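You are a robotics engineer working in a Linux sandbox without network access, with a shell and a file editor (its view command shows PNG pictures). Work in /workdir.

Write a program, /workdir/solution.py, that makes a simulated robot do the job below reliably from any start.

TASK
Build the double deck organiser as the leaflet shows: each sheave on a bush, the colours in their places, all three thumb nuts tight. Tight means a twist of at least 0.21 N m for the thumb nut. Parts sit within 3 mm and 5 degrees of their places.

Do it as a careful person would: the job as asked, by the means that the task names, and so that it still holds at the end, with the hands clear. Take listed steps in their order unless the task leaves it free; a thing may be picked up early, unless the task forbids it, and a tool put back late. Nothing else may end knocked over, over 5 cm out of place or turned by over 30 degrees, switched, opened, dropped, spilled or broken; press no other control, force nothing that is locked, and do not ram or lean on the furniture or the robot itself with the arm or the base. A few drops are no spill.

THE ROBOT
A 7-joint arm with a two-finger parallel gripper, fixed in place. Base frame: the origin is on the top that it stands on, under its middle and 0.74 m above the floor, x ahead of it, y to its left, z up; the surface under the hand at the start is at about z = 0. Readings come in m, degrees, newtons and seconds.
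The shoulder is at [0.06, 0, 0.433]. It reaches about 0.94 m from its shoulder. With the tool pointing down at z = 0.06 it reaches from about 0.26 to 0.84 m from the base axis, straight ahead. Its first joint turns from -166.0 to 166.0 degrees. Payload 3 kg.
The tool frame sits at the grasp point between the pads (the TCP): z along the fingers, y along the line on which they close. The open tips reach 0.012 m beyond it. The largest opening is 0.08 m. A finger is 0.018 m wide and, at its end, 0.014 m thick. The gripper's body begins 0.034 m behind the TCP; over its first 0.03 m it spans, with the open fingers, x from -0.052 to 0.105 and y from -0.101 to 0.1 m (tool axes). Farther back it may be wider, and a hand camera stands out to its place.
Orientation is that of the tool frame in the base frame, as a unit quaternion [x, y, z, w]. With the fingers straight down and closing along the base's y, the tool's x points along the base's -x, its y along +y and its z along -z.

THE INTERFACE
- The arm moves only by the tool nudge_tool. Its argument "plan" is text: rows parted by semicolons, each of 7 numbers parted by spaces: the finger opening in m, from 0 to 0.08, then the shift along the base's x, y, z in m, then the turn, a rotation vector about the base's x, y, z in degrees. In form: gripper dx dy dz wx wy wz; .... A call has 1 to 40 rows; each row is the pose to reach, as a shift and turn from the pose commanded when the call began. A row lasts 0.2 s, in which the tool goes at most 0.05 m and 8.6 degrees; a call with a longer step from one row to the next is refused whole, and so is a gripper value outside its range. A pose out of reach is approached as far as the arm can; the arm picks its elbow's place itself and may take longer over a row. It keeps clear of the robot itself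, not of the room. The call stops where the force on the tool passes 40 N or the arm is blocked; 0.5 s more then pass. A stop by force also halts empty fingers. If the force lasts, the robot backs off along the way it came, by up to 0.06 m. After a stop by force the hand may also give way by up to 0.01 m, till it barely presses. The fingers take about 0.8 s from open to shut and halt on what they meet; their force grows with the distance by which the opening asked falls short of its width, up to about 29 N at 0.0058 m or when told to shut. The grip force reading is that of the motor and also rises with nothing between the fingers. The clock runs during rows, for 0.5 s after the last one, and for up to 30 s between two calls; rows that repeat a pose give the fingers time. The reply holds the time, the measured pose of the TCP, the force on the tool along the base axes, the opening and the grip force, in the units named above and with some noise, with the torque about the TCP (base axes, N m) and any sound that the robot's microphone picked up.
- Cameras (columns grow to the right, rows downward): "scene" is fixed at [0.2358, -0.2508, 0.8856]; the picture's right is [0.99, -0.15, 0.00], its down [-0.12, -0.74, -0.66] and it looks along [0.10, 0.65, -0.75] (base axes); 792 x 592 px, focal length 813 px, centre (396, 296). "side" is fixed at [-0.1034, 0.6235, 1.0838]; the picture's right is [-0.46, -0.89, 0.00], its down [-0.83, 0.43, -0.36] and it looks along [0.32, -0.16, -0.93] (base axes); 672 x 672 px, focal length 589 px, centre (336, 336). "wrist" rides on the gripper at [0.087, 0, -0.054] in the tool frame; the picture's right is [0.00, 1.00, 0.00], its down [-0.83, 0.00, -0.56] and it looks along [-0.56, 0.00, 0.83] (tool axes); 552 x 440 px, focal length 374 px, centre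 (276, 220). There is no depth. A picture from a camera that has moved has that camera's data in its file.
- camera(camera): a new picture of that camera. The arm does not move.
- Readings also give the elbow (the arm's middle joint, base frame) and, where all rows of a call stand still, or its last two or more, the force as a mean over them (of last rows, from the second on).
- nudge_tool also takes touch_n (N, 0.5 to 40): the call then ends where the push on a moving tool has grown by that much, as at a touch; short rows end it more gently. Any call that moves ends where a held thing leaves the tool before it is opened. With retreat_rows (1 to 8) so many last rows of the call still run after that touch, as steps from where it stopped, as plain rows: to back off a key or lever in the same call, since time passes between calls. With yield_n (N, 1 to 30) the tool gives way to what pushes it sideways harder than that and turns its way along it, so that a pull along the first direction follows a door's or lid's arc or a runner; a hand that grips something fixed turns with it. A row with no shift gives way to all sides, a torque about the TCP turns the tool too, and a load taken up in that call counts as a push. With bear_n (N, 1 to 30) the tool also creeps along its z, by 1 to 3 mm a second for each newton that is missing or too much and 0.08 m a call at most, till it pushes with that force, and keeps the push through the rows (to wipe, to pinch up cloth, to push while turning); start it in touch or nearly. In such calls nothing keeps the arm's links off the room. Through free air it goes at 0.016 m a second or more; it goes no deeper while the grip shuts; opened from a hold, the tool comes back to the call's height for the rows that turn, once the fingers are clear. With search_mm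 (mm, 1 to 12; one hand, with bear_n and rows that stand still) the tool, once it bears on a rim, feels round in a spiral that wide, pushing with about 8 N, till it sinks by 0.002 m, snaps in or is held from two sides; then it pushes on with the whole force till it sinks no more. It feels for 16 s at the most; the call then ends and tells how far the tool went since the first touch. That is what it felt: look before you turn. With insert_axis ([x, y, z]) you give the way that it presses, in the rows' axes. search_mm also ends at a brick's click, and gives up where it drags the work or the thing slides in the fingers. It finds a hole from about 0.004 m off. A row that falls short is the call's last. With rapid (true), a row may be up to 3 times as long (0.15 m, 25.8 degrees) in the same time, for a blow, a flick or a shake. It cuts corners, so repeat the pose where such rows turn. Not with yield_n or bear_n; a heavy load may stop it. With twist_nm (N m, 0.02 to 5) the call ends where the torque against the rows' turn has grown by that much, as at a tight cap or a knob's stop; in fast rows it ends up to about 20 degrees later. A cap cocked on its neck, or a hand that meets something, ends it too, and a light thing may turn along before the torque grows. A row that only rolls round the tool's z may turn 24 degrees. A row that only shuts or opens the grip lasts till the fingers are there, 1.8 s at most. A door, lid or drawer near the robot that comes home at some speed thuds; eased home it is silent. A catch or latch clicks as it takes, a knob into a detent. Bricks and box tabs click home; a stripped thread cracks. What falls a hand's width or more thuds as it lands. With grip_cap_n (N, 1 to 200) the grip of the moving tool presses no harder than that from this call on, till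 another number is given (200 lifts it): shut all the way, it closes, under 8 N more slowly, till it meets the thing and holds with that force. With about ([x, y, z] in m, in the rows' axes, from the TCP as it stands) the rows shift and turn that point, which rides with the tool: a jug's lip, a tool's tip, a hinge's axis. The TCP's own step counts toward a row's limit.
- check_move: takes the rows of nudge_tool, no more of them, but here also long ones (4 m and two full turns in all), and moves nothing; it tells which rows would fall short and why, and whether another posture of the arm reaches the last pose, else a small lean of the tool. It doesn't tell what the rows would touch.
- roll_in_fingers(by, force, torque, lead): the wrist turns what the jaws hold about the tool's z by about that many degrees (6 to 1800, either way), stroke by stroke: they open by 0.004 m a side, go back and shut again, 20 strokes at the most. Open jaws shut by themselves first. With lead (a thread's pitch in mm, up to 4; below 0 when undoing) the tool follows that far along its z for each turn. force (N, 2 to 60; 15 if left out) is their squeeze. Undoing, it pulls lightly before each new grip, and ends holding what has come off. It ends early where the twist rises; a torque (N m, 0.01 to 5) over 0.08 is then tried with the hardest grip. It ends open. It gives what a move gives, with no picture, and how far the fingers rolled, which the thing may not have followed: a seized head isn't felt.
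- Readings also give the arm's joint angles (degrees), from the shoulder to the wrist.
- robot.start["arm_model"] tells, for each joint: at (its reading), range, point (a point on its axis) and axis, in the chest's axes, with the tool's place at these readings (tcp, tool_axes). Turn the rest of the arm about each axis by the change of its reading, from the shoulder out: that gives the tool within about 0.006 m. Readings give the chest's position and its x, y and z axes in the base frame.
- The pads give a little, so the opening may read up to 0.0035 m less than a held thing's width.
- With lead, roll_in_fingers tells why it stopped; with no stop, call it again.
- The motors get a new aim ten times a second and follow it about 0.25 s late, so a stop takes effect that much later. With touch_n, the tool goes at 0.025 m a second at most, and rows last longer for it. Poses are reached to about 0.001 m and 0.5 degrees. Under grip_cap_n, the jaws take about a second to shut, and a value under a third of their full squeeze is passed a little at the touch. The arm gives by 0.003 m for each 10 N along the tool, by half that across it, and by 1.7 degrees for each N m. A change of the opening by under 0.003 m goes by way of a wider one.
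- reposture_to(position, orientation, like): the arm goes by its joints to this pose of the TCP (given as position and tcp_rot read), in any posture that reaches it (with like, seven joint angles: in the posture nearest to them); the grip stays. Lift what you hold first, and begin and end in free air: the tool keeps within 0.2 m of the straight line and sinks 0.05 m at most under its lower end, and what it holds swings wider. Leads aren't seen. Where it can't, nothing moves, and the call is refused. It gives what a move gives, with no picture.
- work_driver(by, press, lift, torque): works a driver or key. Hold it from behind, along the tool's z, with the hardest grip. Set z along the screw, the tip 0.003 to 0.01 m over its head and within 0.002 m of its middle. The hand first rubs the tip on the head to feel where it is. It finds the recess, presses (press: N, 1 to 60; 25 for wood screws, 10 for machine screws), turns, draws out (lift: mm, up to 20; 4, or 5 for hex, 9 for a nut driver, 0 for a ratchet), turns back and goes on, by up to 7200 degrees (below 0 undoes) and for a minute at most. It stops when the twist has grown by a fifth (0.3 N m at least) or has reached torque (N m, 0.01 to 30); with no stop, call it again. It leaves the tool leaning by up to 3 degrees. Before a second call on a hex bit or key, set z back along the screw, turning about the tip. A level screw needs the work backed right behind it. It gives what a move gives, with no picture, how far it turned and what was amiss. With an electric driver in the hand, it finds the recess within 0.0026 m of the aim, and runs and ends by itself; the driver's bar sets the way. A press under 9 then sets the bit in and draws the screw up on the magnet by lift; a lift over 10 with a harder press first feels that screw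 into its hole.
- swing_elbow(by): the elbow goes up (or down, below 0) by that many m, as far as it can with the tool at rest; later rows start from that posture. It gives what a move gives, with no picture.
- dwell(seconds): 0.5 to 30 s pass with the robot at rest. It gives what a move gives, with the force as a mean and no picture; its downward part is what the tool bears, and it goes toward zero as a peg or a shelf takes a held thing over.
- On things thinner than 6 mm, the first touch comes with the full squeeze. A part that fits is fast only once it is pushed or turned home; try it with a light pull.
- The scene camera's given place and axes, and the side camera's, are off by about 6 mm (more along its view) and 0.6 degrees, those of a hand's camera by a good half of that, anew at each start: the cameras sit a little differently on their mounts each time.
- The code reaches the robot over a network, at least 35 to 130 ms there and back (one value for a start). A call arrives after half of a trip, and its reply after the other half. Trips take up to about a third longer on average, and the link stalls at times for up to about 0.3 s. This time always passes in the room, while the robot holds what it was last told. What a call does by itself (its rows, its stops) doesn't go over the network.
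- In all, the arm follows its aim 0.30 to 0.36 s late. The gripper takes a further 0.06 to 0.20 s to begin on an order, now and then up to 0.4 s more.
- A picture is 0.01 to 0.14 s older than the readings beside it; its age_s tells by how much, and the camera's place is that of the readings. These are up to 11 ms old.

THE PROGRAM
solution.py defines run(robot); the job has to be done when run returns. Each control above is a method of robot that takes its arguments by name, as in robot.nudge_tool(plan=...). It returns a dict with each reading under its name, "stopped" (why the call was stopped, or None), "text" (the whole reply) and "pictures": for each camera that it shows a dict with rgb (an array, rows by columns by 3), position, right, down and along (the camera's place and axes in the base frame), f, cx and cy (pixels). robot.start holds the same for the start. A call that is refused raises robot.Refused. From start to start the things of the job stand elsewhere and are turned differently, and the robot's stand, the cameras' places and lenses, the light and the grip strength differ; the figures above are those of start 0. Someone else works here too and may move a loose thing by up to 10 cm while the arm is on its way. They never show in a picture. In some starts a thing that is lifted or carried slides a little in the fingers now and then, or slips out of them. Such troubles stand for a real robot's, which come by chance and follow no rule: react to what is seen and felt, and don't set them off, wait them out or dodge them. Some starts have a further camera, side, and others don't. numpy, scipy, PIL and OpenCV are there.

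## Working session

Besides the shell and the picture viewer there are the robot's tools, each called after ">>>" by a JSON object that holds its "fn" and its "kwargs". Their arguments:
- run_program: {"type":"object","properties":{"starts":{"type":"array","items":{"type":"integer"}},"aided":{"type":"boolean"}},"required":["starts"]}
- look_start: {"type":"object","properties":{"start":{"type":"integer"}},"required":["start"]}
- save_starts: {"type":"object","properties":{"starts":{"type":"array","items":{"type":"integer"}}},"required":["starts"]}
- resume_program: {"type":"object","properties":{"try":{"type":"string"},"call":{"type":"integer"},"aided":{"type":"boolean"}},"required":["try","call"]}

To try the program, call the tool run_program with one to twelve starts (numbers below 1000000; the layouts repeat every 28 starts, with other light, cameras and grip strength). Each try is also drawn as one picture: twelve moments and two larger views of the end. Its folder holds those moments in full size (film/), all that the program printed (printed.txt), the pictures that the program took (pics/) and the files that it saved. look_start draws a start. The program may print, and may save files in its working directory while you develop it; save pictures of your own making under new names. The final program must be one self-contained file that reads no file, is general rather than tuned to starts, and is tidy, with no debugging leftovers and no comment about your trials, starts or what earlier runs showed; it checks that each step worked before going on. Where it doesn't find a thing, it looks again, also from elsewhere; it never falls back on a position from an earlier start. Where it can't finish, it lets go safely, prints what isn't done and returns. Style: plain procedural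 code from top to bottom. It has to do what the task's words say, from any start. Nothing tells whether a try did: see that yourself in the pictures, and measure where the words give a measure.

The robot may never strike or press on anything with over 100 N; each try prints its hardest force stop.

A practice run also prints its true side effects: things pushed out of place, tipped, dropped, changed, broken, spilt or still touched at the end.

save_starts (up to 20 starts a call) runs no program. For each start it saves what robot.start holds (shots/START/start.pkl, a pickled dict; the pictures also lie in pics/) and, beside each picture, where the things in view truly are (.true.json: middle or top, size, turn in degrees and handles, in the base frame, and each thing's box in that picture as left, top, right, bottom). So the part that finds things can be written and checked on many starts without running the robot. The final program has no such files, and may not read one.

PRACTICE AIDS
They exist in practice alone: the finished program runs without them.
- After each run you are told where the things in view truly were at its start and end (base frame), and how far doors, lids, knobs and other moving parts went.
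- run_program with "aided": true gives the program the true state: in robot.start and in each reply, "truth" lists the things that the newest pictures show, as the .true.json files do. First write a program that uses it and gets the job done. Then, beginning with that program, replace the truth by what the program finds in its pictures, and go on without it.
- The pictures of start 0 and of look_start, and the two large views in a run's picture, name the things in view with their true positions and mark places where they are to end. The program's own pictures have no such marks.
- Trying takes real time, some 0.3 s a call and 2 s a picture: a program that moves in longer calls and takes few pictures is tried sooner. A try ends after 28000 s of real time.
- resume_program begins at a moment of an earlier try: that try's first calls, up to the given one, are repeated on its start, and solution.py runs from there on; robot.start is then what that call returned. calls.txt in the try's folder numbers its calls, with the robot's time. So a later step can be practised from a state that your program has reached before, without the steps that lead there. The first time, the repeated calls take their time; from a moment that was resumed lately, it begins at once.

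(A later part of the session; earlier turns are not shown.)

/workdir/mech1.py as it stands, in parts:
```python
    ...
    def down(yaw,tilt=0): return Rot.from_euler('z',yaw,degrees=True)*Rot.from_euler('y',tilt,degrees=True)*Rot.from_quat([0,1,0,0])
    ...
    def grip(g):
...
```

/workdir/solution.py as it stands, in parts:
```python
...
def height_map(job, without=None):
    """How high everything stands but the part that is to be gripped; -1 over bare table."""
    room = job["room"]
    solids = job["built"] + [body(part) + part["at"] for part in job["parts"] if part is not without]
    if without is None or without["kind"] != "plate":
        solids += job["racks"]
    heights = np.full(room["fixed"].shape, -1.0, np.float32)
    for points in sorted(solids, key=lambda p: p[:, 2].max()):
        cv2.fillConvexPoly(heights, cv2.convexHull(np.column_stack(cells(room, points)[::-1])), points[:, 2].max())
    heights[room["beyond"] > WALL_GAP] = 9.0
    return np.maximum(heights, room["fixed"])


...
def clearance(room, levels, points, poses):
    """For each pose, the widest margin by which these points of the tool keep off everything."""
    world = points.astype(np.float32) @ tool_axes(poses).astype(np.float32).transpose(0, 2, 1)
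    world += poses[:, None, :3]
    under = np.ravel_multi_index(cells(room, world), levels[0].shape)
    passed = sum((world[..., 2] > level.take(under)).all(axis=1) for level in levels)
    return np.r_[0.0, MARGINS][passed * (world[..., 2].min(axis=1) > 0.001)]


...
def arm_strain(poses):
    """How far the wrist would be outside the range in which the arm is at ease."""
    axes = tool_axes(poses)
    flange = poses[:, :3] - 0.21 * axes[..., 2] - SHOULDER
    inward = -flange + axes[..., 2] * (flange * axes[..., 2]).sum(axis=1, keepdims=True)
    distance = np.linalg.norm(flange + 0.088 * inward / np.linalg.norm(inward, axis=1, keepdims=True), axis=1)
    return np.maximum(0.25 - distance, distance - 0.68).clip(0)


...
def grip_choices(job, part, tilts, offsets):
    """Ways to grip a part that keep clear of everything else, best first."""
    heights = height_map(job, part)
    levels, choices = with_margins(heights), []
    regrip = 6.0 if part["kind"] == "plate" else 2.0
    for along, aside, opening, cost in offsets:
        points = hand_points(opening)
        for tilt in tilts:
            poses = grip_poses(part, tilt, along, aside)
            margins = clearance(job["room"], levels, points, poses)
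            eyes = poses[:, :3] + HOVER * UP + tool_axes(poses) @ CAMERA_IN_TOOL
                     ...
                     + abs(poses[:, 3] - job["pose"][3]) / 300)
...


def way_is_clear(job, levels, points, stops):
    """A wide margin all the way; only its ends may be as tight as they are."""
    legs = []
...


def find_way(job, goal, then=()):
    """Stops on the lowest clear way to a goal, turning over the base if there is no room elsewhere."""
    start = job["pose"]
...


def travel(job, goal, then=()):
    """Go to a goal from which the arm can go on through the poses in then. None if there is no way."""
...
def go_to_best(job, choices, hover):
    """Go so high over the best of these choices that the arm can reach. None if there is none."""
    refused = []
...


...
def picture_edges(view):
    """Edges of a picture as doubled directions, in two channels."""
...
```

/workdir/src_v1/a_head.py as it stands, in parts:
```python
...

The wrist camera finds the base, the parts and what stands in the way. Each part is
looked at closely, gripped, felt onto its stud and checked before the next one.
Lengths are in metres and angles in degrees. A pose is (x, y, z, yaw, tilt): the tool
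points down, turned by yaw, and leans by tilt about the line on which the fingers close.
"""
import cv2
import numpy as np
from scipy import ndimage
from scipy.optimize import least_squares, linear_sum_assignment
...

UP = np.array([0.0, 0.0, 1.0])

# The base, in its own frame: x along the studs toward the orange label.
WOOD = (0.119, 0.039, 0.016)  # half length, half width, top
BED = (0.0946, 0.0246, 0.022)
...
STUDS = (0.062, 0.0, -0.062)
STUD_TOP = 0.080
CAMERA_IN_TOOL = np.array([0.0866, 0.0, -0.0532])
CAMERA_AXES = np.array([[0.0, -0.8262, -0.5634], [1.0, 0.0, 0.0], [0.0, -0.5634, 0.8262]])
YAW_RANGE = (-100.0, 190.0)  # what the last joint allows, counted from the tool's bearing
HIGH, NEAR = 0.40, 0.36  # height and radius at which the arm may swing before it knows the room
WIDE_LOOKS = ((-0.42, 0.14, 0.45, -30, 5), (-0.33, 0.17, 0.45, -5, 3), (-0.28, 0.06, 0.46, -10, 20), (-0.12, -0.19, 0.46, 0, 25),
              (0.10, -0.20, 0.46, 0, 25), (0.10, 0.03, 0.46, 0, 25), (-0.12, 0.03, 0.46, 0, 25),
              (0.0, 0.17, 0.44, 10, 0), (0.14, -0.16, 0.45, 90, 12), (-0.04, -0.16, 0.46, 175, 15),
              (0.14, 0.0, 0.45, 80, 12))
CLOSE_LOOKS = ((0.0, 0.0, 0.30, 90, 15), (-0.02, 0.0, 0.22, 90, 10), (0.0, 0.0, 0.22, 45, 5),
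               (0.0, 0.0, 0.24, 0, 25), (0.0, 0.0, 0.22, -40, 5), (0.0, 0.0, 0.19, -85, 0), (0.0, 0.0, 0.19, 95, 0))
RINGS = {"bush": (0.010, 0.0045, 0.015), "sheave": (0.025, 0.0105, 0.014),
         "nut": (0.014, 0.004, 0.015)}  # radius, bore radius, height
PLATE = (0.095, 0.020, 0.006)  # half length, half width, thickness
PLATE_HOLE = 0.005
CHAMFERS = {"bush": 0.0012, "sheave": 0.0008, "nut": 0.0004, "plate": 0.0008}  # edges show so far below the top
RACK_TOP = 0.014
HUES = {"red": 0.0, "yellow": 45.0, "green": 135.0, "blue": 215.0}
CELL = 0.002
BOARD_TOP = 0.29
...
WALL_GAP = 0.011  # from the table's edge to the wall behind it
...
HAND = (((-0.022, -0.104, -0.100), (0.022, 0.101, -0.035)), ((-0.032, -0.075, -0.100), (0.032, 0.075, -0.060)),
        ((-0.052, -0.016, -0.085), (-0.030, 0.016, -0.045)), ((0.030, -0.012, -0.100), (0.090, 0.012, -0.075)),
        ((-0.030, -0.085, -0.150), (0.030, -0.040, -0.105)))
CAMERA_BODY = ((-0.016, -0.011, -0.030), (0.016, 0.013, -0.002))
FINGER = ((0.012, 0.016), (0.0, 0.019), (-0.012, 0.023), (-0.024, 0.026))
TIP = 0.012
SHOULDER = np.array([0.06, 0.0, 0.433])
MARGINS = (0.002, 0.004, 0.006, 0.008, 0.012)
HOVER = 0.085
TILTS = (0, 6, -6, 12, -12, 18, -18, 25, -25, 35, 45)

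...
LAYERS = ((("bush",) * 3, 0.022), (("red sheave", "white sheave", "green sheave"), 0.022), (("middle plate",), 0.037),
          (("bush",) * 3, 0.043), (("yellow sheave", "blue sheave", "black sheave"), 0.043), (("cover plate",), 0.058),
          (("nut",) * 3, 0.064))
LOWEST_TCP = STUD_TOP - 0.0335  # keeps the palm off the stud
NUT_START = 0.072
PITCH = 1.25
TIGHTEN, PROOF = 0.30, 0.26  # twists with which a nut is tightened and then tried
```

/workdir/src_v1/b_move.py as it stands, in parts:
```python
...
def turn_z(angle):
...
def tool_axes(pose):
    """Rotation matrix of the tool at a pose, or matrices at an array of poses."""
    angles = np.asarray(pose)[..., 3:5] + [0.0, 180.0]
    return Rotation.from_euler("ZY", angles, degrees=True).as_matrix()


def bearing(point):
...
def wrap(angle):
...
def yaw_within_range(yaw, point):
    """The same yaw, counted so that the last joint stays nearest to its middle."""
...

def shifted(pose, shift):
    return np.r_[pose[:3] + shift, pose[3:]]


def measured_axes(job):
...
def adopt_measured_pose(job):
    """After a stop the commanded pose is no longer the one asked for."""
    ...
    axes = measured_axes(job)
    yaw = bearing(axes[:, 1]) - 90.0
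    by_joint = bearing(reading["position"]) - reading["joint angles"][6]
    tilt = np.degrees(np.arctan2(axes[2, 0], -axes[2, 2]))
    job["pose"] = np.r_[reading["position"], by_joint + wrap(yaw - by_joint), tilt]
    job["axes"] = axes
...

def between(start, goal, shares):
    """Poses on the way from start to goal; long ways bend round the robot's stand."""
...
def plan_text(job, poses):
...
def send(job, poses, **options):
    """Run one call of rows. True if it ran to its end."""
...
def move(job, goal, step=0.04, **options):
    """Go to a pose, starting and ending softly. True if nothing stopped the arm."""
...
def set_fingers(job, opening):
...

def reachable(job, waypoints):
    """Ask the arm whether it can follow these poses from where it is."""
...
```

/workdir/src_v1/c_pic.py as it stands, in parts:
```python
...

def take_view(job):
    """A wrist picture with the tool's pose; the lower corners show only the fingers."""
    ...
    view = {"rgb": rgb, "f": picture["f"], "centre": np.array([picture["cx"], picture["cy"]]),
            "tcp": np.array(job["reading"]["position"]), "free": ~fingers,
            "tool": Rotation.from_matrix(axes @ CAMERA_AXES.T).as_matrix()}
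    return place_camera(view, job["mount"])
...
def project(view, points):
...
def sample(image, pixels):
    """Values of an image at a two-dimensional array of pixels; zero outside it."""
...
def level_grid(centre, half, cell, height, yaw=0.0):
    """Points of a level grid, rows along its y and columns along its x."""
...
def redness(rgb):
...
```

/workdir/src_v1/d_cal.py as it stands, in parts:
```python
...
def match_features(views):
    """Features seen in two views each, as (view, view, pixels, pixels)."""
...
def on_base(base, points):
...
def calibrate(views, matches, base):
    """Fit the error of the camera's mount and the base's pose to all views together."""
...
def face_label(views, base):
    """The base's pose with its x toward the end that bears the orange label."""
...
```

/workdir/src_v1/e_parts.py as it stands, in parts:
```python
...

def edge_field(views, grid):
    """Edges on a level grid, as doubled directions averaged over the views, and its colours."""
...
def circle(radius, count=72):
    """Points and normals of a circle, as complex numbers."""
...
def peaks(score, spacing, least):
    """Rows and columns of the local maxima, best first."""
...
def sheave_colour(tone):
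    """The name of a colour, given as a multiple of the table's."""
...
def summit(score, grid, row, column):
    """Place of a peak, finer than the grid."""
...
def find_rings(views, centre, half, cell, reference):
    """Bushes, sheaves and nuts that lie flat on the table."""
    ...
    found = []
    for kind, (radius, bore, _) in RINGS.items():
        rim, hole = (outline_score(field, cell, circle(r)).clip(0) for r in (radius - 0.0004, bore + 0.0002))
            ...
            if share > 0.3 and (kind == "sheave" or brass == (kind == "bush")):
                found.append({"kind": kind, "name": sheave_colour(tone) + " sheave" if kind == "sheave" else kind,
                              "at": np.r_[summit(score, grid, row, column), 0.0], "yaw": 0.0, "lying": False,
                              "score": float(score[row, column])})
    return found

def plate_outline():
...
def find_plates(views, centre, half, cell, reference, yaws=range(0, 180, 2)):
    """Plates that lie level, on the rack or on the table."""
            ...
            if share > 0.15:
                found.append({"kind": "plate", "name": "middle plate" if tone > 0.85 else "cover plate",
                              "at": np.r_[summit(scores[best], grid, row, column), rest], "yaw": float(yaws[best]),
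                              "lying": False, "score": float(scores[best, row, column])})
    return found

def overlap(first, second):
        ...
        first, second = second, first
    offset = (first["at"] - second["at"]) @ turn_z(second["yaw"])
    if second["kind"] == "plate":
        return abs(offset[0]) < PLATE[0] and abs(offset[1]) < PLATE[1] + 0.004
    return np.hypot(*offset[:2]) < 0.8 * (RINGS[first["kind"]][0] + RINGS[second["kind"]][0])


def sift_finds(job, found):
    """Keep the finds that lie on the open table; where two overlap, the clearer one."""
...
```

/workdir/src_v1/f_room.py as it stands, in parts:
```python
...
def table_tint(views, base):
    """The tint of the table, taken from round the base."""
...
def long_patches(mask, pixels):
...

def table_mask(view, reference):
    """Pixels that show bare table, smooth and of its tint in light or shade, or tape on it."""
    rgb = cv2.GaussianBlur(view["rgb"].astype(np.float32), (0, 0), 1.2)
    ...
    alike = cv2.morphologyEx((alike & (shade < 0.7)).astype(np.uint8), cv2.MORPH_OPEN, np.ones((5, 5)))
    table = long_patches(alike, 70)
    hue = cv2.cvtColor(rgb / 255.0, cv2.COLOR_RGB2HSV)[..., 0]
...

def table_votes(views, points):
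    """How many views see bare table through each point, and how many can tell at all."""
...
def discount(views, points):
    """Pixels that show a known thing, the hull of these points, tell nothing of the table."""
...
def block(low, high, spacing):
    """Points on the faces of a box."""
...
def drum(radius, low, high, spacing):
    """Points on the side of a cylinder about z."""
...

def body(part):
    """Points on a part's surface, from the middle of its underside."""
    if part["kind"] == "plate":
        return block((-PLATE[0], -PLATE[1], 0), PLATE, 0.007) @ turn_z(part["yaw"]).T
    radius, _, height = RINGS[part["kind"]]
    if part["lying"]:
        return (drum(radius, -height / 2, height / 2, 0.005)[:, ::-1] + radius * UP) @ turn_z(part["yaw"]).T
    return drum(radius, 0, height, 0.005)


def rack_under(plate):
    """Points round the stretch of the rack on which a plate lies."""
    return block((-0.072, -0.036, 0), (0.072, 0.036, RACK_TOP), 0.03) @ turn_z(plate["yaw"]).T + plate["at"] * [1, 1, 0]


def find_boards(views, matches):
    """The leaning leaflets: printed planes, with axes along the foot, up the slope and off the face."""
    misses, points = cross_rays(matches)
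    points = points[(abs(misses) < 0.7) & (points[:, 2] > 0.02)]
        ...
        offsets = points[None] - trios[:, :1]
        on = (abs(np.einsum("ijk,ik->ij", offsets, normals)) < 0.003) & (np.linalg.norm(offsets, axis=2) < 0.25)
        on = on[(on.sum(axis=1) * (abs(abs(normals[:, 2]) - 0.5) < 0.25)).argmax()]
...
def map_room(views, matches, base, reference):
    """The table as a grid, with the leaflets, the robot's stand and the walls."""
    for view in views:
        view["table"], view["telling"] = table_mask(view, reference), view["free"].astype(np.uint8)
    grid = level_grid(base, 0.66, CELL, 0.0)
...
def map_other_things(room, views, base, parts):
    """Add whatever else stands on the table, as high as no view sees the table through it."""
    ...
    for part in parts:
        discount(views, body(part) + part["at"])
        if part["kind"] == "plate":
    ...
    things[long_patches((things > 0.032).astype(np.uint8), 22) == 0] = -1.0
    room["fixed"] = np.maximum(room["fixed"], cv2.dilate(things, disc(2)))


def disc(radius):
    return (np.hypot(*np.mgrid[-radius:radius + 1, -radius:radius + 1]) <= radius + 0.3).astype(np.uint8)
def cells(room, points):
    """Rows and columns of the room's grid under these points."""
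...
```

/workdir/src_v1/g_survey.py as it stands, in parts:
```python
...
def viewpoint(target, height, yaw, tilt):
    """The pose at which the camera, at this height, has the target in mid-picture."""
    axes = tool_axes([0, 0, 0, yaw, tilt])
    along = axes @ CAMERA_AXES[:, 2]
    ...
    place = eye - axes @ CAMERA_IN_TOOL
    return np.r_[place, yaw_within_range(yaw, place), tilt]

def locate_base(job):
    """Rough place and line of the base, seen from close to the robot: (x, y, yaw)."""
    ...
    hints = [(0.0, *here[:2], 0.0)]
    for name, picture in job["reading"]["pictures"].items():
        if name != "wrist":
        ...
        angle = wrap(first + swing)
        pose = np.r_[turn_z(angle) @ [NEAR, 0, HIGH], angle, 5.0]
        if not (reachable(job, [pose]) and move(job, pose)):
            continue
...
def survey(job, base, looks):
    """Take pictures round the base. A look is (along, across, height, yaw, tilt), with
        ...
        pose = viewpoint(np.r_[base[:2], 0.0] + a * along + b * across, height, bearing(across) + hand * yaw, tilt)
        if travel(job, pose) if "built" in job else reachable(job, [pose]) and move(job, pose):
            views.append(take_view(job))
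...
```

View /workdir/v/a.png

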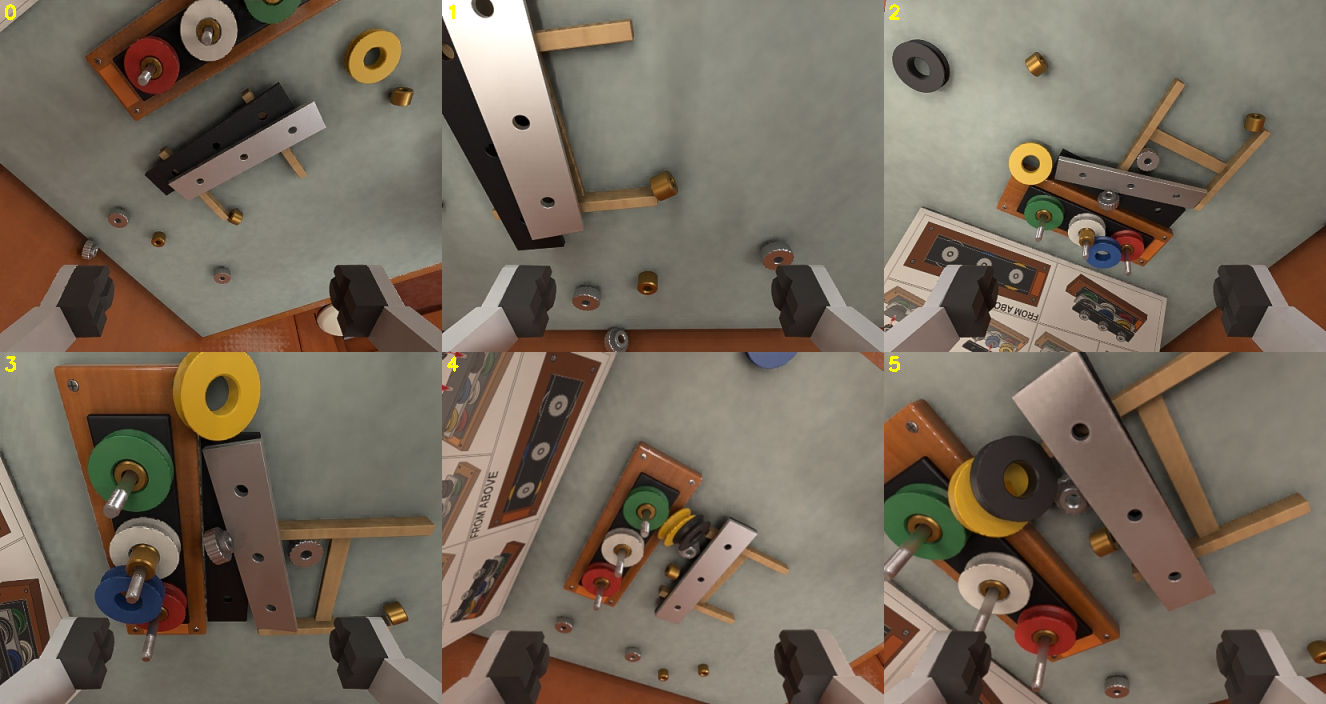

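```bash
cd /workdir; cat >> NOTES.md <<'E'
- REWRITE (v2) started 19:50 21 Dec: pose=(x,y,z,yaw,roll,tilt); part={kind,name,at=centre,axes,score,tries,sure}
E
python3 - <<'E'
import re
p='src/a_head.py'; s=open(p).read()
s=s.replace('''The wrist camera finds the base, the parts and what stands in the way. Each part is
looked at closely, gripped, felt onto its stud and checked before the next one.
Lengths are in metres and angles in degrees. A pose is (x, y, z, yaw, tilt): the tool
points down, turned by yaw, and leans by tilt about the line on which the fingers close.
''','''The wrist camera finds the base, the parts and what stands in the way. Each part is
looked at closely, gripped, felt onto its stud and checked before the next one. A part
that has fallen is searched for, set upright on a clear spot and taken from there.

Lengths are in metres and angles in degrees. A pose is (x, y, z, yaw, roll, tilt): the
tool points down, turned by yaw; roll lifts one finger, and tilt leans the tool about the
line on which the fingers close. A part has its middle "at" and "axes", with z along its bore.
''')
s=s.replace('''UP = np.array([0.0, 0.0, 1.0])
''','''UP = np.array([0.0, 0.0, 1.0])
TOOL_DOWN = np.diag([-1.0, 1.0, -1.0])
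''')
s=s.replace('''PLATE_HOLE = 0.005
''','''PLATE_HOLE = 0.005
COLLAR = (0.009, 0.005)  # under the nut's head: radius, height
WIDTH = {"plate": 2 * PLATE[1], **{kind: 2 * sizes[0] for kind, sizes in RINGS.items()}}
HEIGHT = {"plate": PLATE[2], **{kind: sizes[2] for kind, sizes in RINGS.items()}}
''')
s=s.replace('''TIP = 0.012
''','''TIP = 0.012
PAD = 0.006  # the point of the pads that is put on a part lies so far from the tips
''')
s=s.replace("TILTS = (0, 6, -6, 12, -12, 18, -18, 25, -25, 35, 45)","TILTS = (0, 6, -6, 12, -12, 18, -18, 25, -25, 35, 43, 50)\nROLLS = (0, 6, -6, 12, -12, 20, -20, 28, -28)\nDRAG = 0.048")
s=s.replace("TIGHTEN, PROOF = 0.30, 0.26  # twists with which a nut is tightened and then tried","TWISTS = (0.30, 0.30, 0.30, 0.27, 0.25)  # N m, the lower ones for fingers that slip on the nut")
open(p,'w').write(s)

p='src/b_move.py'; s=open(p).read()
s=s.replace('''    angles = np.asarray(pose)[..., 3:5] + [0.0, 180.0]
    return Rotation.from_euler("ZY", angles, degrees=True).as_matrix()
''','''    return Rotation.from_euler("ZXY", np.asarray(pose)[..., 3:], degrees=True).as_matrix() @ TOOL_DOWN
''')
s=s.replace('''    yaw = bearing(axes[:, 1]) - 90.0
''','''    yaw, roll, tilt = Rotation.from_matrix(axes @ TOOL_DOWN).as_euler("ZXY", degrees=True)
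''')
s=s.replace('''    tilt = np.degrees(np.arctan2(axes[2, 0], -axes[2, 2]))
''','')
s=s.replace("by_joint + wrap(yaw - by_joint), tilt]","by_joint + wrap(yaw - by_joint), roll, tilt]")
s=s.replace('''def shifted(pose, shift):
    return np.r_[pose[:3] + shift, pose[3:]]
''','''def yaws_round(point, first, step):
    """The yaws that the last joint allows at a point, in steps from the first."""
    yaws = yaw_within_range(first + np.arange(0.0, 360.0, step), point)
    return yaws[abs(yaws - bearing(point) - np.mean(YAW_RANGE)) < np.ptp(YAW_RANGE) / 2]


def turned_poses(yaws, rolls, tilts):
    """Poses at the origin with every combination of these angles."""
    angles = np.stack(np.meshgrid(yaws, rolls, tilts), axis=-1).reshape(-1, 3)
    return np.column_stack([np.zeros(angles.shape), angles])


def shifted(pose, shift):
    return pose + np.r_[shift, 0.0, 0.0, 0.0]
''')
s=s[:s.index("def reachable")]+'''def objection(job, waypoints):
    """Why the arm cannot follow these poses from where it is; empty if it can."""
    ends = [job["pose"], *waypoints]
    poses = []
    for start, goal in zip(ends, ends[1:]):
        count = 1 + int(max(np.linalg.norm(goal[:3] - start[:3]) / 0.15, abs(goal[3] - start[3]) / 50))
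        poses.extend(between(start, goal, np.arange(1, count + 1) / count))
    answer = job["robot"].check_move(plan=plan_text(job, np.array(poses)))
    return answer if "would fall short" in answer else ""
'''
open(p,'w').write(s)

p='src/c_pic.py'; s=open(p).read()
s=s.replace('''def take_view(job):''','''def picture_edges(rgb):
    """Edges of a picture as doubled directions, in two channels."""
    level = cv2.GaussianBlur(np.log(rgb.astype(np.float32) + 25.0), (0, 0), 1.0)
    dx, dy = (cv2.Sobel(level, -1, n, 1 - n, scale=1 / 8) for n in (1, 0))
    xx, yy, xy = ((a * b).sum(axis=2) for a, b in ((dx, dx), (dy, dy), (dx, dy)))
    return np.dstack([xx - yy, 2 * xy]) / (xx + yy + 0.003)[..., None]


def take_view(job):''')
s=s.replace('''"free": ~fingers,
''','''"free": ~fingers, "edges": picture_edges(rgb),
''')
open(p,'w').write(s)

p='src/e_parts.py'; s=open(p).read()
s=s.replace('''def edge_field(views, grid):''','''def new_part(name, at, axes, score):
    """A loose part. It is sure only while it is known to stand level and untouched."""
    return {"kind": name.split()[-1], "name": name, "at": at, "axes": axes, "score": float(score), "tries": 0, "sure": False}


def edge_field(views, grid):''',1)
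s=s.replace("for kind, (radius, bore, _) in RINGS.items():","for kind, (radius, bore, height) in RINGS.items():")
s=s.replace('''                found.append({"kind": kind, "name": sheave_colour(tone) + " sheave" if kind == "sheave" else kind,
                              "at": np.r_[summit(score, grid, row, column), 0.0], "yaw": 0.0, "lying": False,
                              "score": float(score[row, column])})
''','''                found.append(new_part(sheave_colour(tone) + " sheave" if kind == "sheave" else kind,
                                      np.r_[summit(score, grid, row, column), height / 2], np.eye(3), score[row, column]))
''')
s=s.replace('''                found.append({"kind": "plate", "name": "middle plate" if tone > 0.85 else "cover plate",
                              "at": np.r_[summit(scores[best], grid, row, column), rest], "yaw": float(yaws[best]),
                              "lying": False, "score": float(scores[best, row, column])})
''','''                found.append(new_part("middle plate" if tone > 0.85 else "cover plate",
                                      np.r_[summit(scores[best], grid, row, column), rest + PLATE[2] / 2],
                                      turn_z(yaws[best]), scores[best, row, column]))
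''')
s=s.replace('''    offset = (first["at"] - second["at"]) @ turn_z(second["yaw"])
    if second["kind"] == "plate":
        return abs(offset[0]) < PLATE[0] and abs(offset[1]) < PLATE[1] + 0.004
    return np.hypot(*offset[:2]) < 0.8 * (RINGS[first["kind"]][0] + RINGS[second["kind"]][0])
''','''    offset = first["at"] - second["at"]
    if second["kind"] == "plate":
        return (abs(offset @ second["axes"])[:2] < (PLATE[0], PLATE[1] + 0.004)).all()
    return np.hypot(*offset[:2]) < 0.4 * (WIDTH[first["kind"]] + WIDTH[second["kind"]])
''')
open(p,'w').write(s)

p='src/f_room.py'; s=open(p).read()
s=s.replace('''def table_mask(view, reference):
    """Pixels that show bare table, smooth and of its tint in light or shade, or tape on it."""''','''def bare_table(view, reference):
    """Pixels that show bare table: smooth and of its tint, in light or shade."""''')
a=s.index("    table = long_patches(alike, 70)"); b=s.index("def table_votes")
s=s[:a]+'''    return long_patches(alike, 70) > 0


def with_tape(view, table):
    """The bare table and the strips of tape on it."""
    rgb = cv2.GaussianBlur(view["rgb"].astype(np.float32), (0, 0), 1.2)
    hue = cv2.cvtColor(rgb / 255.0, cv2.COLOR_RGB2HSV)[..., 0]
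    tape = long_patches(((redness(rgb) > 0.1) & (hue > 16) & (hue < 40)).astype(np.uint8), 100)
    gaps = cv2.morphologyEx(table.astype(np.uint8), cv2.MORPH_CLOSE, np.ones((21, 21)))
    return table | (cv2.dilate(tape, np.ones((11, 11))) & gaps > 0)


'''+s[b:]
a=s.index("def body(part)"); b=s.index("def find_boards")
s=s[:a]+'''def body(part):
    """Points on a part's surface."""
    top = HEIGHT[part["kind"]] / 2
    if part["kind"] == "plate":
        points = block((-PLATE[0], -PLATE[1], -top), (PLATE[0], PLATE[1], top), 0.007)
    elif part["kind"] == "nut":
        points = np.r_[drum(WIDTH["nut"] / 2, COLLAR[1] - top, top, 0.005), drum(COLLAR[0], -top, COLLAR[1] - top, 0.005)]
    else:
        points = drum(WIDTH[part["kind"]] / 2, -top, top, 0.005)
    return part["at"] + points @ part["axes"].T


def rack_under(plate):
    """Points round the stretch of the rack on which a plate lies."""
    return block((-0.072, -0.036, 0), (0.072, 0.036, RACK_TOP), 0.03) @ plate["axes"].T + plate["at"] * [1, 1, 0]


'''+s[b:]
s=s.replace('''        view["table"], view["telling"] = table_mask(view, reference), view["free"].astype(np.uint8)''','''        view["table"], view["telling"] = with_tape(view, bare_table(view, reference)), view["free"].astype(np.uint8)''')
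s=s.replace('''        discount(views, body(part) + part["at"])''','''        discount(views, body(part))''')
s+='''

def heights_of(room, solids):
    """How high these solids, each the hull of its points, stand over each cell; -1 beside them."""
    heights = np.full(room["fixed"].shape, -1.0, np.float32)
    for points in sorted(solids, key=lambda p: p[:, 2].max()):
        cv2.fillConvexPoly(heights, cv2.convexHull(np.column_stack(cells(room, points)[::-1])), points[:, 2].max())
    return heights


def carve_rack(room, views, part):
    """The rack is a frame: leave out of it where the table shows and where a part reaches down."""
    rack = room["rack"] > 0
    if rack.any():
        table, _ = table_votes(views, room["grid"][rack][None] + np.array([0.003, 0.008])[:, None, None] * UP)
        rack[rack] = table.sum(axis=0) < 1.5
        low = body(part)[body(part)[:, 2] < RACK_TOP - 0.003]
        rack &= heights_of(room, [low] if len(low) else []) < 0
        room["rack"][cv2.morphologyEx(rack.astype(np.uint8), cv2.MORPH_OPEN, disc(2)) == 0] = -1.0
'''
s=s.replace('''    room["fixed"] = np.maximum(room["fixed"], cv2.dilate(things, disc(2)))
''','''    room["fixed"] = np.maximum(room["fixed"], cv2.dilate(things, disc(2)))
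    room["fixed"][room["beyond"] > WALL_GAP] = 9.0
    room["rack"] = heights_of(room, [rack_under(part) for part in parts if part["at"][2] > RACK_TOP])
''')
open(p,'w').write(s)

p='src/g_survey.py'; s=open(p).read()
s=s.replace("tool_axes([0, 0, 0, yaw, tilt])","tool_axes([0, 0, 0, yaw, 0, tilt])")
s=s.replace("return np.r_[place, yaw_within_range(yaw, place), tilt]","return np.r_[place, yaw_within_range(yaw, place), 0.0, tilt]")
s=s.replace("[NEAR, 0, HIGH], angle, 5.0]","[NEAR, 0, HIGH], angle, 0.0, 5.0]")
s=s.replace("if not (reachable(job, [pose]) and move(job, pose)):","if objection(job, [pose]) or not move(job, pose):")
s=s.replace('''if travel(job, pose) if "built" in job else reachable(job, [pose]) and move(job, pose):''','''if not objection(job, [pose]) and move(job, pose):''')
s=s.replace('''for name, picture in job["reading"]["pictures"].items():''','''for name, picture in job["robot"].start["pictures"].items():''')
open(p,'w').write(s)
E
cat > src/g_tumble.py <<'E'


# ---------------------------------------------------------------- parts in any pose

def edge_model(kind, upper, whole):
    """Points and tangents of the edges that a part shows to an eye over its x, z quarter.
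    The eye is on its upper or under side; unless whole, only the edges of that face count."""
    top = HEIGHT[kind] / 2 - CHAMFERS[kind]
    flanks = np.zeros((0, 3))
    if kind == "plate":
        lines = [(*plate_outline(), top)]
    else:
        radius, bore, _ = RINGS[kind]
        near, far, face = top, -top, radius
        if kind == "nut":
            near, far, face = (top, COLLAR[1] - top, radius) if upper else (top - COLLAR[1], -top, COLLAR[0])
        lines = [(*circle(bore + 0.0002, 24 if whole else 72), top), (*circle(face - 0.0004, 18 if whole else 72), top)]
        if whole:
            rim, normals = circle(radius - 0.0004, 24)
            lines += [(rim, normals, near), (rim[normals.real > 0.1], normals[normals.real > 0.1], far)]
            sides = radius * np.exp(1j * np.radians((-90, 90, -30, 0, 30) if kind == "nut" else (-90, 90)))
            flanks = np.array([[side.real, side.imag, z] for side in sides for z in np.linspace(near, far, 6)[1:-1]])
    points = [np.column_stack([places.real, places.imag, np.full(len(places), z)]) for places, _, z in lines]
    tangents = [np.column_stack([-normals.imag, normals.real, np.zeros(len(normals))]) for _, normals, _ in lines]
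    return np.float32([np.concatenate([*points, flanks]), np.concatenate([*tangents, np.tile(UP, (len(flanks), 1))])])


def frames(z, toward):
    """Axes with these z's, and their x's as near to a direction as that allows."""
    y = np.cross(z, toward)
    y, z = (axis / (np.linalg.norm(axis, axis=-1, keepdims=True) + 1e-12) for axis in (y, z))
    return np.stack([np.cross(y, z), y, z], axis=-1)


def edge_match(view, kind, places, axes, whole):
    """For each pose of a part: how much of its edges lies on those of the picture, and how much is in it."""
    eye = view["eye"] - places
    upper = (eye * axes[..., 2]).sum(axis=1) > 0
    facing = frames(np.where(upper[:, None], axes[..., 2], -axes[..., 2]), axes[..., 0] if kind == "plate" else eye)
    to_camera = np.float32(facing.transpose(0, 2, 1) @ view["axes"])
    models = np.array([edge_model(kind, side, whole) for side in (False, True)])[upper.astype(int)]
    points, tangents = models[:, 0] @ to_camera - np.float32(eye @ view["axes"])[:, None], models[:, 1] @ to_camera
    flat = points[..., :2] / points[..., 2:].clip(1e-4)
    u, v = np.moveaxis(tangents[..., :2] - flat * tangents[..., 2:], -1, 0)
    length = np.hypot(u, v) + 1e-6
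    pixels = np.float32(view["centre"]) + np.float32(view["f"]) * flat
    seen, field = sample(view["free"], pixels), sample(view["edges"], pixels)
    along = (field[..., 0] * (v * v - u * u) - field[..., 1] * 2 * u * v) / length
    return (seen * along).sum(axis=1), (seen * length).sum(axis=1)


def pose_scores(views, kind, places, axes, whole=True):
    """For each pose of a part, how well these views bear it out: 1 at best."""
    scores = []
    for batch in np.array_split(np.arange(len(places)), 1 + len(places) // 4000):
        matched, seen = np.sum([edge_match(view, kind, places[batch], axes[batch], whole) for view in views], axis=0)
        scores.append(matched / seen.clip(50 * min(len(views), 2)))
    return np.concatenate(scores)


def pin_down(views, part, reach):
    """The part where these views show it, at its height and within reach of where it was expected."""
    turns = np.arange(-4, 5) * 0.6 if part["kind"] == "plate" else np.zeros(1)
    for half, step, turns in ((reach, reach / 10, turns), (reach / 8, reach / 32, turns / 6)):
        spots = level_grid(part["at"], half, step, part["at"][2]).reshape(-1, 3)
        places = np.tile(spots, (len(turns), 1))
        axes = np.repeat([turn_z(turn) @ part["axes"] for turn in turns], len(spots), axis=0)
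        scores = pose_scores(views, part["kind"], places, axes, abs(part["axes"][2, 2]) < 0.9)
        part = dict(part, at=places[scores.argmax()], axes=axes[scores.argmax()], score=scores.max())
    return part


def without_long_edges(view, kind, target):
    """The view without the straight edges that are longer than a ring is wide."""
    if kind == "plate":
        return view
    reach = WIDTH[kind] * view["f"] / np.linalg.norm(view["eye"] - target)
    soft = cv2.GaussianBlur(view["edges"], (0, 0), 1.2)
    strength = np.linalg.norm(soft, axis=2)
    angle = np.arctan2(soft[..., 1], soft[..., 0]) / 2
    pixels = np.dstack(np.mgrid[:len(soft), :len(soft[0])][::-1])
    along = np.dstack([-np.sin(angle), np.cos(angle)])
    goes_on = [[(sample(soft, pixels + way * share * along) * soft).sum(axis=2) / (strength * (strength + 0.1) + 1e-6)
                for share in (0.5, 1.0)] for way in (reach, -reach)]
    return dict(view, edges=view["edges"] * (1 - np.min(goes_on, axis=1).max(axis=0).clip(0, 1))[..., None])


def roundness(views, kind, spots):
    """How much edges of all directions gather round each spot, in the views that show it."""
    total, count = 0.0, 0.0
    for view in views:
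        blur = 0.4 * WIDTH[kind] * view["f"] / np.linalg.norm(view["eye"] - spots.mean(axis=0))
        edges = view["edges"] * view["free"][..., None]
        mixed = (cv2.GaussianBlur(np.linalg.norm(edges, axis=2), (0, 0), blur)
                 - np.linalg.norm(cv2.GaussianBlur(edges, (0, 0), blur), axis=2))
        pixels = project(view, np.resize(spots, (len(spots) // 1000 + 1, 1000, 3)))
        seen = sample(view["free"], pixels) > 0.99
        total, count = total + seen * np.log(sample(mixed, pixels).clip(0.001)), count + seen
    return np.where(count > 1, total / count.clip(1), -9.0).ravel()[:len(spots)]


def rested(kind, places, axes):
    """The nearest poses in which a part rests on the bare table, on a face or on its rim."""
    on_rim = (abs(axes[:, 2, 2]) < 0.7) & (kind != "plate")
    heights = np.where(on_rim, WIDTH[kind], HEIGHT[kind]) / 2
    z = axes[..., 2] * np.where(on_rim[:, None], 1 - UP, UP)
    return np.column_stack([places[:, :2], heights]), frames(z, axes[..., 0])


def best_poses(views, kind, places, axes, keep, resting):
    """Improve the best of these poses by ever smaller random steps: (places, axes, scores)."""
    chance = np.random.default_rng(0)
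    soft = [dict(view, edges=cv2.GaussianBlur(view["edges"], (0, 0), 1.5)) for view in views]
    if resting:
        places, axes = rested(kind, places, axes)
    order = np.argsort(-pose_scores(soft, kind, places, axes))
    _, unlike = np.unique(np.column_stack([places / 0.01, 1.5 * axes[..., 2]])[order].round(), axis=0, return_index=True)
    places, axes = (values[order[np.sort(unlike)[:keep]]] for values in (places, axes))
    scale = (3, 1, 1, 1 / PLATE[1], 1 / PLATE[0], 1 / PLATE[0]) if kind == "plate" else (1, 1, 1, *[2 / WIDTH[kind]] * 3)
    for spread in 0.003 * 0.78 ** np.arange(14):
        steps = chance.normal(size=(len(places), 100, 6)) * (chance.random((len(places), 100, 6)) < 0.5) * scale * spread
        steps[:, 0] = 0.0
        places = (places[:, None] + steps[..., :3] @ axes.transpose(0, 2, 1)).reshape(-1, 3)
        axes = np.repeat(axes, 100, axis=0) @ Rotation.from_rotvec(steps[..., 3:].reshape(-1, 3)).as_matrix()
        if resting:
            places, axes = rested(kind, places, axes)
        scores = pose_scores(soft if spread > 0.0012 else views, kind, places, axes)
        best = scores.reshape(-1, 100).argmax(axis=1) + np.arange(0, len(scores), 100)
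        places, axes, scores = places[best], axes[best], scores[best]
    return places, axes, scores


def levelled(kind, axes):
    """The axes with a slight lean taken out, and z upward where both faces are alike."""
    z = axes[:, 2] * (1.0 if kind == "nut" else np.copysign(1.0, axes[2, 2]))
    slight = abs(z[2]) > np.cos(np.radians(1.5 if kind == "plate" else 5.0))
    return frames(z * UP if slight else z, axes[:, 0])


def find_poses(views, name, spots, count, yaw, yaw_spread):
    """Parts of this name near these spots, in any pose, the likeliest first. A plate lies roughly along yaw."""
    kind = name.split()[-1]
    chance = np.random.default_rng(1)
    found = []
    for resting in (True, False):
        places = spots[chance.integers(len(spots), size=count)] + chance.uniform(-0.002, 0.002, (count, 3))
        if kind == "plate":
            angles = chance.normal(size=(count, 3)) * (yaw_spread, 10, 30) + (yaw, 0, 0)
            angles[:, 1:] *= chance.random((count, 2)) ** 2
        else:
            angles = chance.uniform(0, 360, (count, 3)) * (1, 1, 0)
        axes = Rotation.from_euler("ZYX", angles, degrees=True).as_matrix()
        for place, turn, score in zip(*best_poses(views, kind, places, axes, 10 + count // 4000, resting)):
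            found.append(new_part(name, place, levelled(kind, turn), score + 0.04 * resting))
    return sorted(found, key=lambda part: -part["score"])


def tone_of(views, part):
    """A part's colour, as a multiple of the table's."""
    radius, bore, _ = RINGS[part["kind"]]
    points = part["at"] + drum((radius + bore) / 2, 0.0, 0.0, 0.002) @ part["axes"].T
    tones = []
    for view in views:
        pixels = project(view, points[None])
        seen = sample(view["free"], pixels) > 0.99
        if seen.any() and view["table"].any():
            tones.append((sample(view["rgb"], pixels)[seen] + 1.0) / np.median(view["rgb"][view["table"]], axis=0))
    return np.median(np.concatenate(tones), axis=0) if tones else None


def has_its_colour(views, part):
    tone = None if part["kind"] == "plate" else tone_of(views, part)
    if tone is None:
        return True
    return True
E
cat > src/h_plan.py <<'E'


# ---------------------------------------------------------------- finding a way

def hand_points(opening, with_gap=False):
    """Points on the fingers, the gripper, its camera and the wrist; also on the gap between the tips if asked."""
    finger = np.concatenate([block((-0.009, opening / 2, z - 0.012), (0.009, opening / 2 + thick, z), 0.006)
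                             for z, thick in FINGER])
    gap = [block((-0.008, -opening / 2, 0.01), (0.008, opening / 2, TIP), 0.008)] if with_gap else []
    return np.concatenate([finger, finger * [1, -1, 1], *gap, block(*CAMERA_BODY, 0.007) @ CAMERA_AXES.T + CAMERA_IN_TOOL,
                           *(block(low, high, 0.009) for low, high in HAND),
                           drum(0.046, -0.15, -0.105, 0.015), drum(0.055, -0.29, -0.15, 0.02)])


def solid_heights(job, without=None):
    """How high everything solid stands but one part; the thin studs and the open rack are left out."""
    solids = job["built"] + [body(part) for part in job["parts"] if part is not without]
    return np.maximum(heights_of(job["room"], solids), job["room"]["fixed"])


def height_map(job, without=None):
    """How high everything stands but the part that is to be gripped; -1 over bare table."""
    heights = np.maximum(solid_heights(job, without), job["room"]["studs"])
    return heights if without and without["kind"] == "plate" else np.maximum(heights, job["room"]["rack"])


def with_margins(heights):
    return [cv2.dilate(heights, disc(round(margin / CELL))) + margin for margin in MARGINS]


def clearance(room, levels, points, poses):
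    """For each pose, the widest margin by which these points of the tool keep off everything."""
    margins = np.zeros(len(poses))
    for batch in np.array_split(np.arange(len(poses)), 1 + len(poses) // 200) if len(poses) else []:
        world = np.float32(points) @ np.float32(tool_axes(poses[batch])).transpose(0, 2, 1)
        world += poses[batch, None, :3]
        under = np.ravel_multi_index(cells(room, world), levels[0].shape)
        passed = sum((world[..., 2] > level.take(under)).all(axis=1) for level in levels)
        margins[batch] = np.r_[0.0, MARGINS][passed * (world[..., 2].min(axis=1) > 0.001)]
    return margins


def in_sight(room, heights, eyes, target):
    points = target + np.linspace(0.05, 1.0, 60)[:, None, None] * (eyes - target)
    return (points[..., 2] > heights[cells(room, points)]).all(axis=0)


def arm_strain(poses):
    """How far the wrist would be outside the range in which the arm is at ease."""
    axes = tool_axes(poses)
    flange = poses[:, :3] - 0.21 * axes[..., 2] - SHOULDER
    inward = -flange + axes[..., 2] * (flange * axes[..., 2]).sum(axis=1, keepdims=True)
    distance = np.linalg.norm(flange + 0.088 * inward / np.linalg.norm(inward, axis=1, keepdims=True), axis=1)
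    return np.maximum(0.25 - distance, distance - 0.68).clip(0)


def pose_costs(job, levels, points, poses):
    """What speaks against each pose: a small margin, a strained arm, a lean and a long turn."""
    return (0.016 / clearance(job["room"], levels, points, poses).clip(1e-6) + 80 * arm_strain(poses)
            + abs(poses[:, 3:] - [job["pose"][3], 0.0, 0.0]) @ [1 / 300, 1 / 12, 1 / 20])


def cheapest_first(choices):
    return sorted(choices, key=lambda choice: choice["cost"])


def way_is_clear(job, levels, points, stops):
    """A wide margin all the way; only its ends may be as tight as they are."""
    legs = []
    for start, goal in zip(stops, stops[1:]):
        length = np.linalg.norm(goal[:3] - start[:3]) + np.radians(abs(goal[3:] - start[3:])) @ [0.11, 0.25, 0.25]
        legs.append(between(start, goal, np.linspace(0, 1, 2 + int(length / 0.012))))
    poses = np.concatenate(legs)
    margins = clearance(job["room"], levels, points, poses)
    needed = np.full(len(poses), MARGINS[-1])
    for end in (0, -1):
        needed[np.linalg.norm(poses[:, :2] - poses[end, :2], axis=1) < 0.04] = 0.0
    tight = max(min(margins[0], margins[-1]) - 0.0021, 0.001 * (margins[0] > 0))
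    return (margins >= np.maximum(needed, tight)).all() and margins[-1] > 0


def find_way(job, goal, then=()):
    """Stops on the lowest clear way to a goal, turning over the base if there is no room elsewhere."""
    start = job["pose"]
    points = hand_points(job["reading"]["opening"])
    if job["held"]:
        points = np.r_[points, job["held"]["points"]]
    levels = with_margins(height_map(job))
    refused = []
    for height in min(start[2], goal[2]) + np.array([0.0, 0.03, 0.07, 0.12, 0.18, 0.25, 0.32]):
        first, last = (np.r_[pose[:2], max(pose[2], height), pose[3:]] for pose in (start, goal))
        hubs = [np.r_[job["base"][:2] * share, max(height, 0.15)] for share in (1.0, 0.75)]
        for middle in [[], *([np.r_[hub, start[3:]], np.r_[hub, goal[3:]]] for hub in hubs)]:
            stops = [start, first, *middle, last, goal]
            stops = [stop for before, stop in zip(stops, stops[1:]) if abs(stop - before).max() > 1e-4] or [goal]
            if refused.count(len(middle)) < 3 and way_is_clear(job, levels, points, [start, *stops]):
                reason = objection(job, [*stops, *then])
                if not reason or "no clear posture" in reason:
                    return None if reason else stops
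                refused.append(len(middle))
    return None


def follow(job, stops):
    return all(move(job, stop, 0.03) for stop in stops)


def unwind(job):
    """Bring an arm that has twisted itself back to its easy posture, high over the table."""
    angle = bearing(job["base"])
    place = turn_z(angle) @ [0.42, 0.0, 0.36]
    aloft = np.r_[job["pose"][:2], place[2], job["pose"][3:]]
    goals = np.r_[place, job["pose"][3], 0.0, 0.0], np.r_[place, angle, 0.0, 0.0], aloft
    stops = next(filter(None, (find_way(job, goal) for goal in goals)), None)
    if stops and follow(job, stops):
        turn = Rotation.from_matrix(tool_axes(goals[1])).as_quat()
        job["reading"] = job["robot"].reposture_to(position=place.tolist(), orientation=turn.tolist(),
                                                   like=[angle, -10.0, 0.0, 152.0, 0.0, 38.0, 0.0])
        adopt_measured_pose(job)


def go_to_best(job, choices, hover):
    """Go so high over the best of these choices that the arm can reach. None if there is none."""
    if job["reading"]["elbow"][2] < 0.5:
        job["reading"] = job["robot"].swing_elbow(by=0.25)
    for again in (False, True):
        refused = []
        for choice in choices:
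            pose = choice["pose"]
            if len(refused) < 8 and not any((abs(pose - other) < (0.04, 0.04, 0.04, 18, 7, 10)).all() for other in refused):
                stops = find_way(job, shifted(pose, hover * UP), [pose] if hover else [])
                if stops:
                    return choice if follow(job, stops) else None
                refused.append(pose)
        if again or not refused or abs(job["reading"]["joint angles"][2]) < 60:
            return None
        unwind(job)


def look_round(job, target, height, count):
    """Pictures of a place from several sides, each unlike those before."""
    heights = height_map(job)
    poses = np.array([viewpoint(target, height + rise, yaw, tilt)
                      for rise in (0.0, 0.06, 0.14) for yaw in range(0, 360, 15) for tilt in (0, 15, 30)])
    eyes = poses[:, :3] + tool_axes(poses) @ CAMERA_IN_TOOL
    turned = poses[:, 3] - np.degrees(np.arctan2(poses[:, 1], poses[:, 0])) - np.mean(YAW_RANGE)
    good = ((clearance(job["room"], with_margins(heights), hand_points(job["reading"]["opening"]), poses) == MARGINS[-1])
            & in_sight(job["room"], heights, eyes, target + 0.014 * UP) & (abs(turned) < np.ptp(YAW_RANGE) / 2))
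    costs = 10 * eyes[:, 2] + 80 * arm_strain(poses) + poses[:, 5] / 50
    views = []
    for _ in range(count):
        order = np.argsort(costs + abs(poses[:, 3] - job["pose"][3]) / 150)
        if go_to_best(job, [{"pose": poses[n]} for n in order if good[n]], 0.0):
            views.append(view_with_table(job))
            costs += 30 * (0.6 * height - np.linalg.norm((eyes - views[-1]["eye"])[:, :2], axis=1)).clip(0)
    return views


def view_with_table(job):
    view = take_view(job)
    return dict(view, table=bare_table(view, job["tint"]), telling=view["free"])


# ---------------------------------------------------------------- choosing how to handle a part

def stud_through(job, part):
    """The stud that passes through a part, if any."""
    studs = [0.0] if part["kind"] == "plate" else STUDS
    on = [stud for stud in studs if np.hypot(*(on_base(job["base"], [stud, 0, 0]) - part["at"])[:2]) < WIDTH[part["kind"]] / 5]
    return on[0] if on and body(part)[:, 2].min() < STUD_TOP - 0.004 else None


def lean_in_hand(part, poses):
    """The tilt at which a part, gripped at these poses, would be upright."""
    axis = part["axes"][:, 2] @ tool_axes(poses)
    lean = np.degrees(np.arctan2(-axis[:, 0], -axis[:, 2]))
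    return lean if part["kind"] == "nut" else wrap(2 * lean - 24) / 2 + 12


def grip_turns(part, tilts):
    """Turns of the tool with the jaws across a part or, for a ring on its rim, on its faces: (poses, widths)."""
    axis = part["axes"][:, 2] * np.copysign(1.0, part["axes"][2, 2])
    first = bearing(part["axes"][:, 0] if part["kind"] == "plate" or axis[2] > 0.9999 else axis)
    poses = turned_poses(yaws_round(part["at"], first, 180.0 if part["kind"] == "plate" else 5.0), [0.0], tilts)
    sideways = tool_axes(poses)[..., 1] @ axis
    on_faces = abs(sideways) > 0.99 * np.hypot(*axis[:2]) + (axis[2] > 0.4)
    poses[:, 4] = np.where(on_faces, np.degrees(np.arcsin(axis[2])) * np.sign(sideways),
                           np.degrees(np.arctan2(-sideways, axis[2] + 1e-3)))
    if part["kind"] == "plate":
        poses[:, 5] -= lean_in_hand(part, poses * [1, 1, 1, 1, 1, 0])
    good = abs(poses[:, 4]) < 16
    return poses[good], np.where(on_faces, HEIGHT[part["kind"]], WIDTH[part["kind"]])[good]


def grip_offsets(part, width, awkward):
    """Where the open jaws may be, from a part's middle: (along, aside, lift, opening, cost)."""
    plate = part["kind"] == "plate"
    alongs = (0.0, 0.012, -0.012, 0.024, -0.024) if plate else (0.0, 0.004, -0.004, 0.0065, -0.0065)[:5 if awkward else 3]
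    asides = [(0.0, 0.006, 0.0), (0.0, 0.003, 0.5)]
    if awkward or plate:
        asides += [(share * (0.037 - width / 2), 0.003, 1.5 + abs(share)) for share in (0.5, -0.5, 1.0, -1.0)]
    lifts = (0.0,) if part["sure"] or not awkward else (0.0, 0.0028) if plate else (0.0, 0.003, 0.006)
    return [(along, aside, lift, min(width + 2 * (gap + abs(aside)), 0.08), cost + 1.2 * abs(along) / alongs[1] / (1 + plate) + 500 * lift)
            for along in alongs for aside, gap, cost in asides for lift in lifts]


def placed_for_grip(part, turns, width, along, aside, lift):
    """These turns of the tool with the pads on a part; those that would barely catch it are left out."""
    kind, axes = part["kind"], tool_axes(turns)
    on_faces = width < WIDTH[kind]
    middle = part["at"] + part["axes"][:, 2] * (COLLAR[1] / 2 if kind == "nut" and not on_faces else 0.0)
    ahead = frames(np.tile(part["axes"][:, 2] if kind == "plate" else UP, (len(turns), 1)), axes[..., 1])[..., 1]
    pads = middle + along * ahead - aside * axes[..., 1]
    depth = abs(axes[:, 2]) @ [0.009, 0.0, PAD]
    if kind == "plate":
        tips = np.maximum(pads[:, 2] - 0.0035, 0.0018) + lift
        top = pads[:, 2] + 0.004
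    else:
        tips = np.maximum(pads[:, 2] - depth, body(part)[:, 2].min() + 0.003) + lift
        top = part["at"][2] + (0.4 * WIDTH[kind] if on_faces else abs(part["axes"][2, 2]) * HEIGHT[kind] / 2)
    pads[:, 2] = tips + depth
    return np.column_stack([pads - axes[..., 2] * (TIP - PAD), turns[:, 3:]])[tips < top - 0.0025]


def grip_choices(job, part, awkward):
    """Ways to grip a part that keep clear of everything else, best first."""
    heights = height_map(job, part)
    levels, choices = with_margins(heights), []
    plate, upright = part["kind"] == "plate", part["axes"][2, 2] > 0.9999
    turns, widths = grip_turns(part, [0] if not awkward else TILTS[:7] if plate else TILTS)
    for width in np.unique(widths):
        for along, aside, lift, opening, cost in grip_offsets(part, width, awkward):
            poses = placed_for_grip(part, turns[widths == width], width, along, aside, lift)
            if not len(poses):
                continue
            costs = cost + pose_costs(job, levels, hand_points(opening, stud_through(job, part) is None), poses)
            lean = lean_in_hand(part, poses)
            square = (abs(lean) < 1.0) & (plate or (upright and not lift))
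            askew = abs(lean - lean.clip(min(TILTS), max(TILTS))) if width == WIDTH[part["kind"]] else 90.0
            eyes = poses[:, :3] + HOVER * UP + tool_axes(poses) @ CAMERA_IN_TOOL
            hidden = ~in_sight(job["room"], heights, eyes, part["at"] + 0.008 * UP) & part["sure"]
            totals = costs + 3 * hidden + (6.0 if plate else 2.0) * ~square + askew / 6
            choices += [{"cost": totals[n], "pose": poses[n], "opening": opening, "width": width,
                         "square": square[n], "hidden": hidden[n]} for n in np.flatnonzero(costs < 20)]
    return cheapest_first(choices)


def roominess(job, without=None):
    """How good each cell is for a part to lie in, and which cells are bare table."""
    room, grid = job["room"], job["room"]["grid"]
    bare = cv2.morphologyEx(room["bare"].astype(np.uint8), cv2.MORPH_CLOSE, disc(20)) > 0
    bare &= room["open"] & (height_map(job, without) < 0)
    space = CELL * cv2.distanceTransform(bare.astype(np.uint8), cv2.DIST_L2, 5)
    reach = np.linalg.norm(grid, axis=2)
    return (space.clip(0, 0.07) - 0.08 * np.linalg.norm(grid[..., :2] - 0.8 * job["base"][:2], axis=2)
            - 0.5 * abs(reach - reach.clip(0.38, 0.62))), bare


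def drag_choices(job, part):
    """Ways to put the shut finger tips on a part and draw it toward more room, best first."""
    room, heights = job["room"], height_map(job, part)
    levels, points = with_margins(heights), hand_points(0.0)
    poses = turned_poses(yaws_round(part["at"], 0.0, 5.0), ROLLS, TILTS)
    axes = tool_axes(poses)
    corners = np.column_stack([-np.sign(axes[:, 2, :2].round(3)) * [0.009, 0.014], np.full(len(poses), TIP)])
    poses[:, :3] = part["at"] + HEIGHT[part["kind"]] / 2 * UP - np.einsum("ijk,ik->ij", axes, corners)
    costs = pose_costs(job, levels, points, poses)
    best = np.argsort(costs)[:min(300, np.count_nonzero(costs < 25))]
    poses, costs, choices = poses[best], costs[best], []
    worth, _ = roominess(job, part)
    for angle in range(0, 360, 20):
        way = turn_z(angle) @ [DRAG, 0.0, 0.0]
        gain = worth[cells(room, part["at"] + way)] - worth[cells(room, part["at"])]
        swept = body(part) + np.linspace(0.25, 1.0, 6)[:, None, None] * way
        if gain > 0 and (swept[..., 2] + 0.003 > heights[cells(room, swept)]).all():
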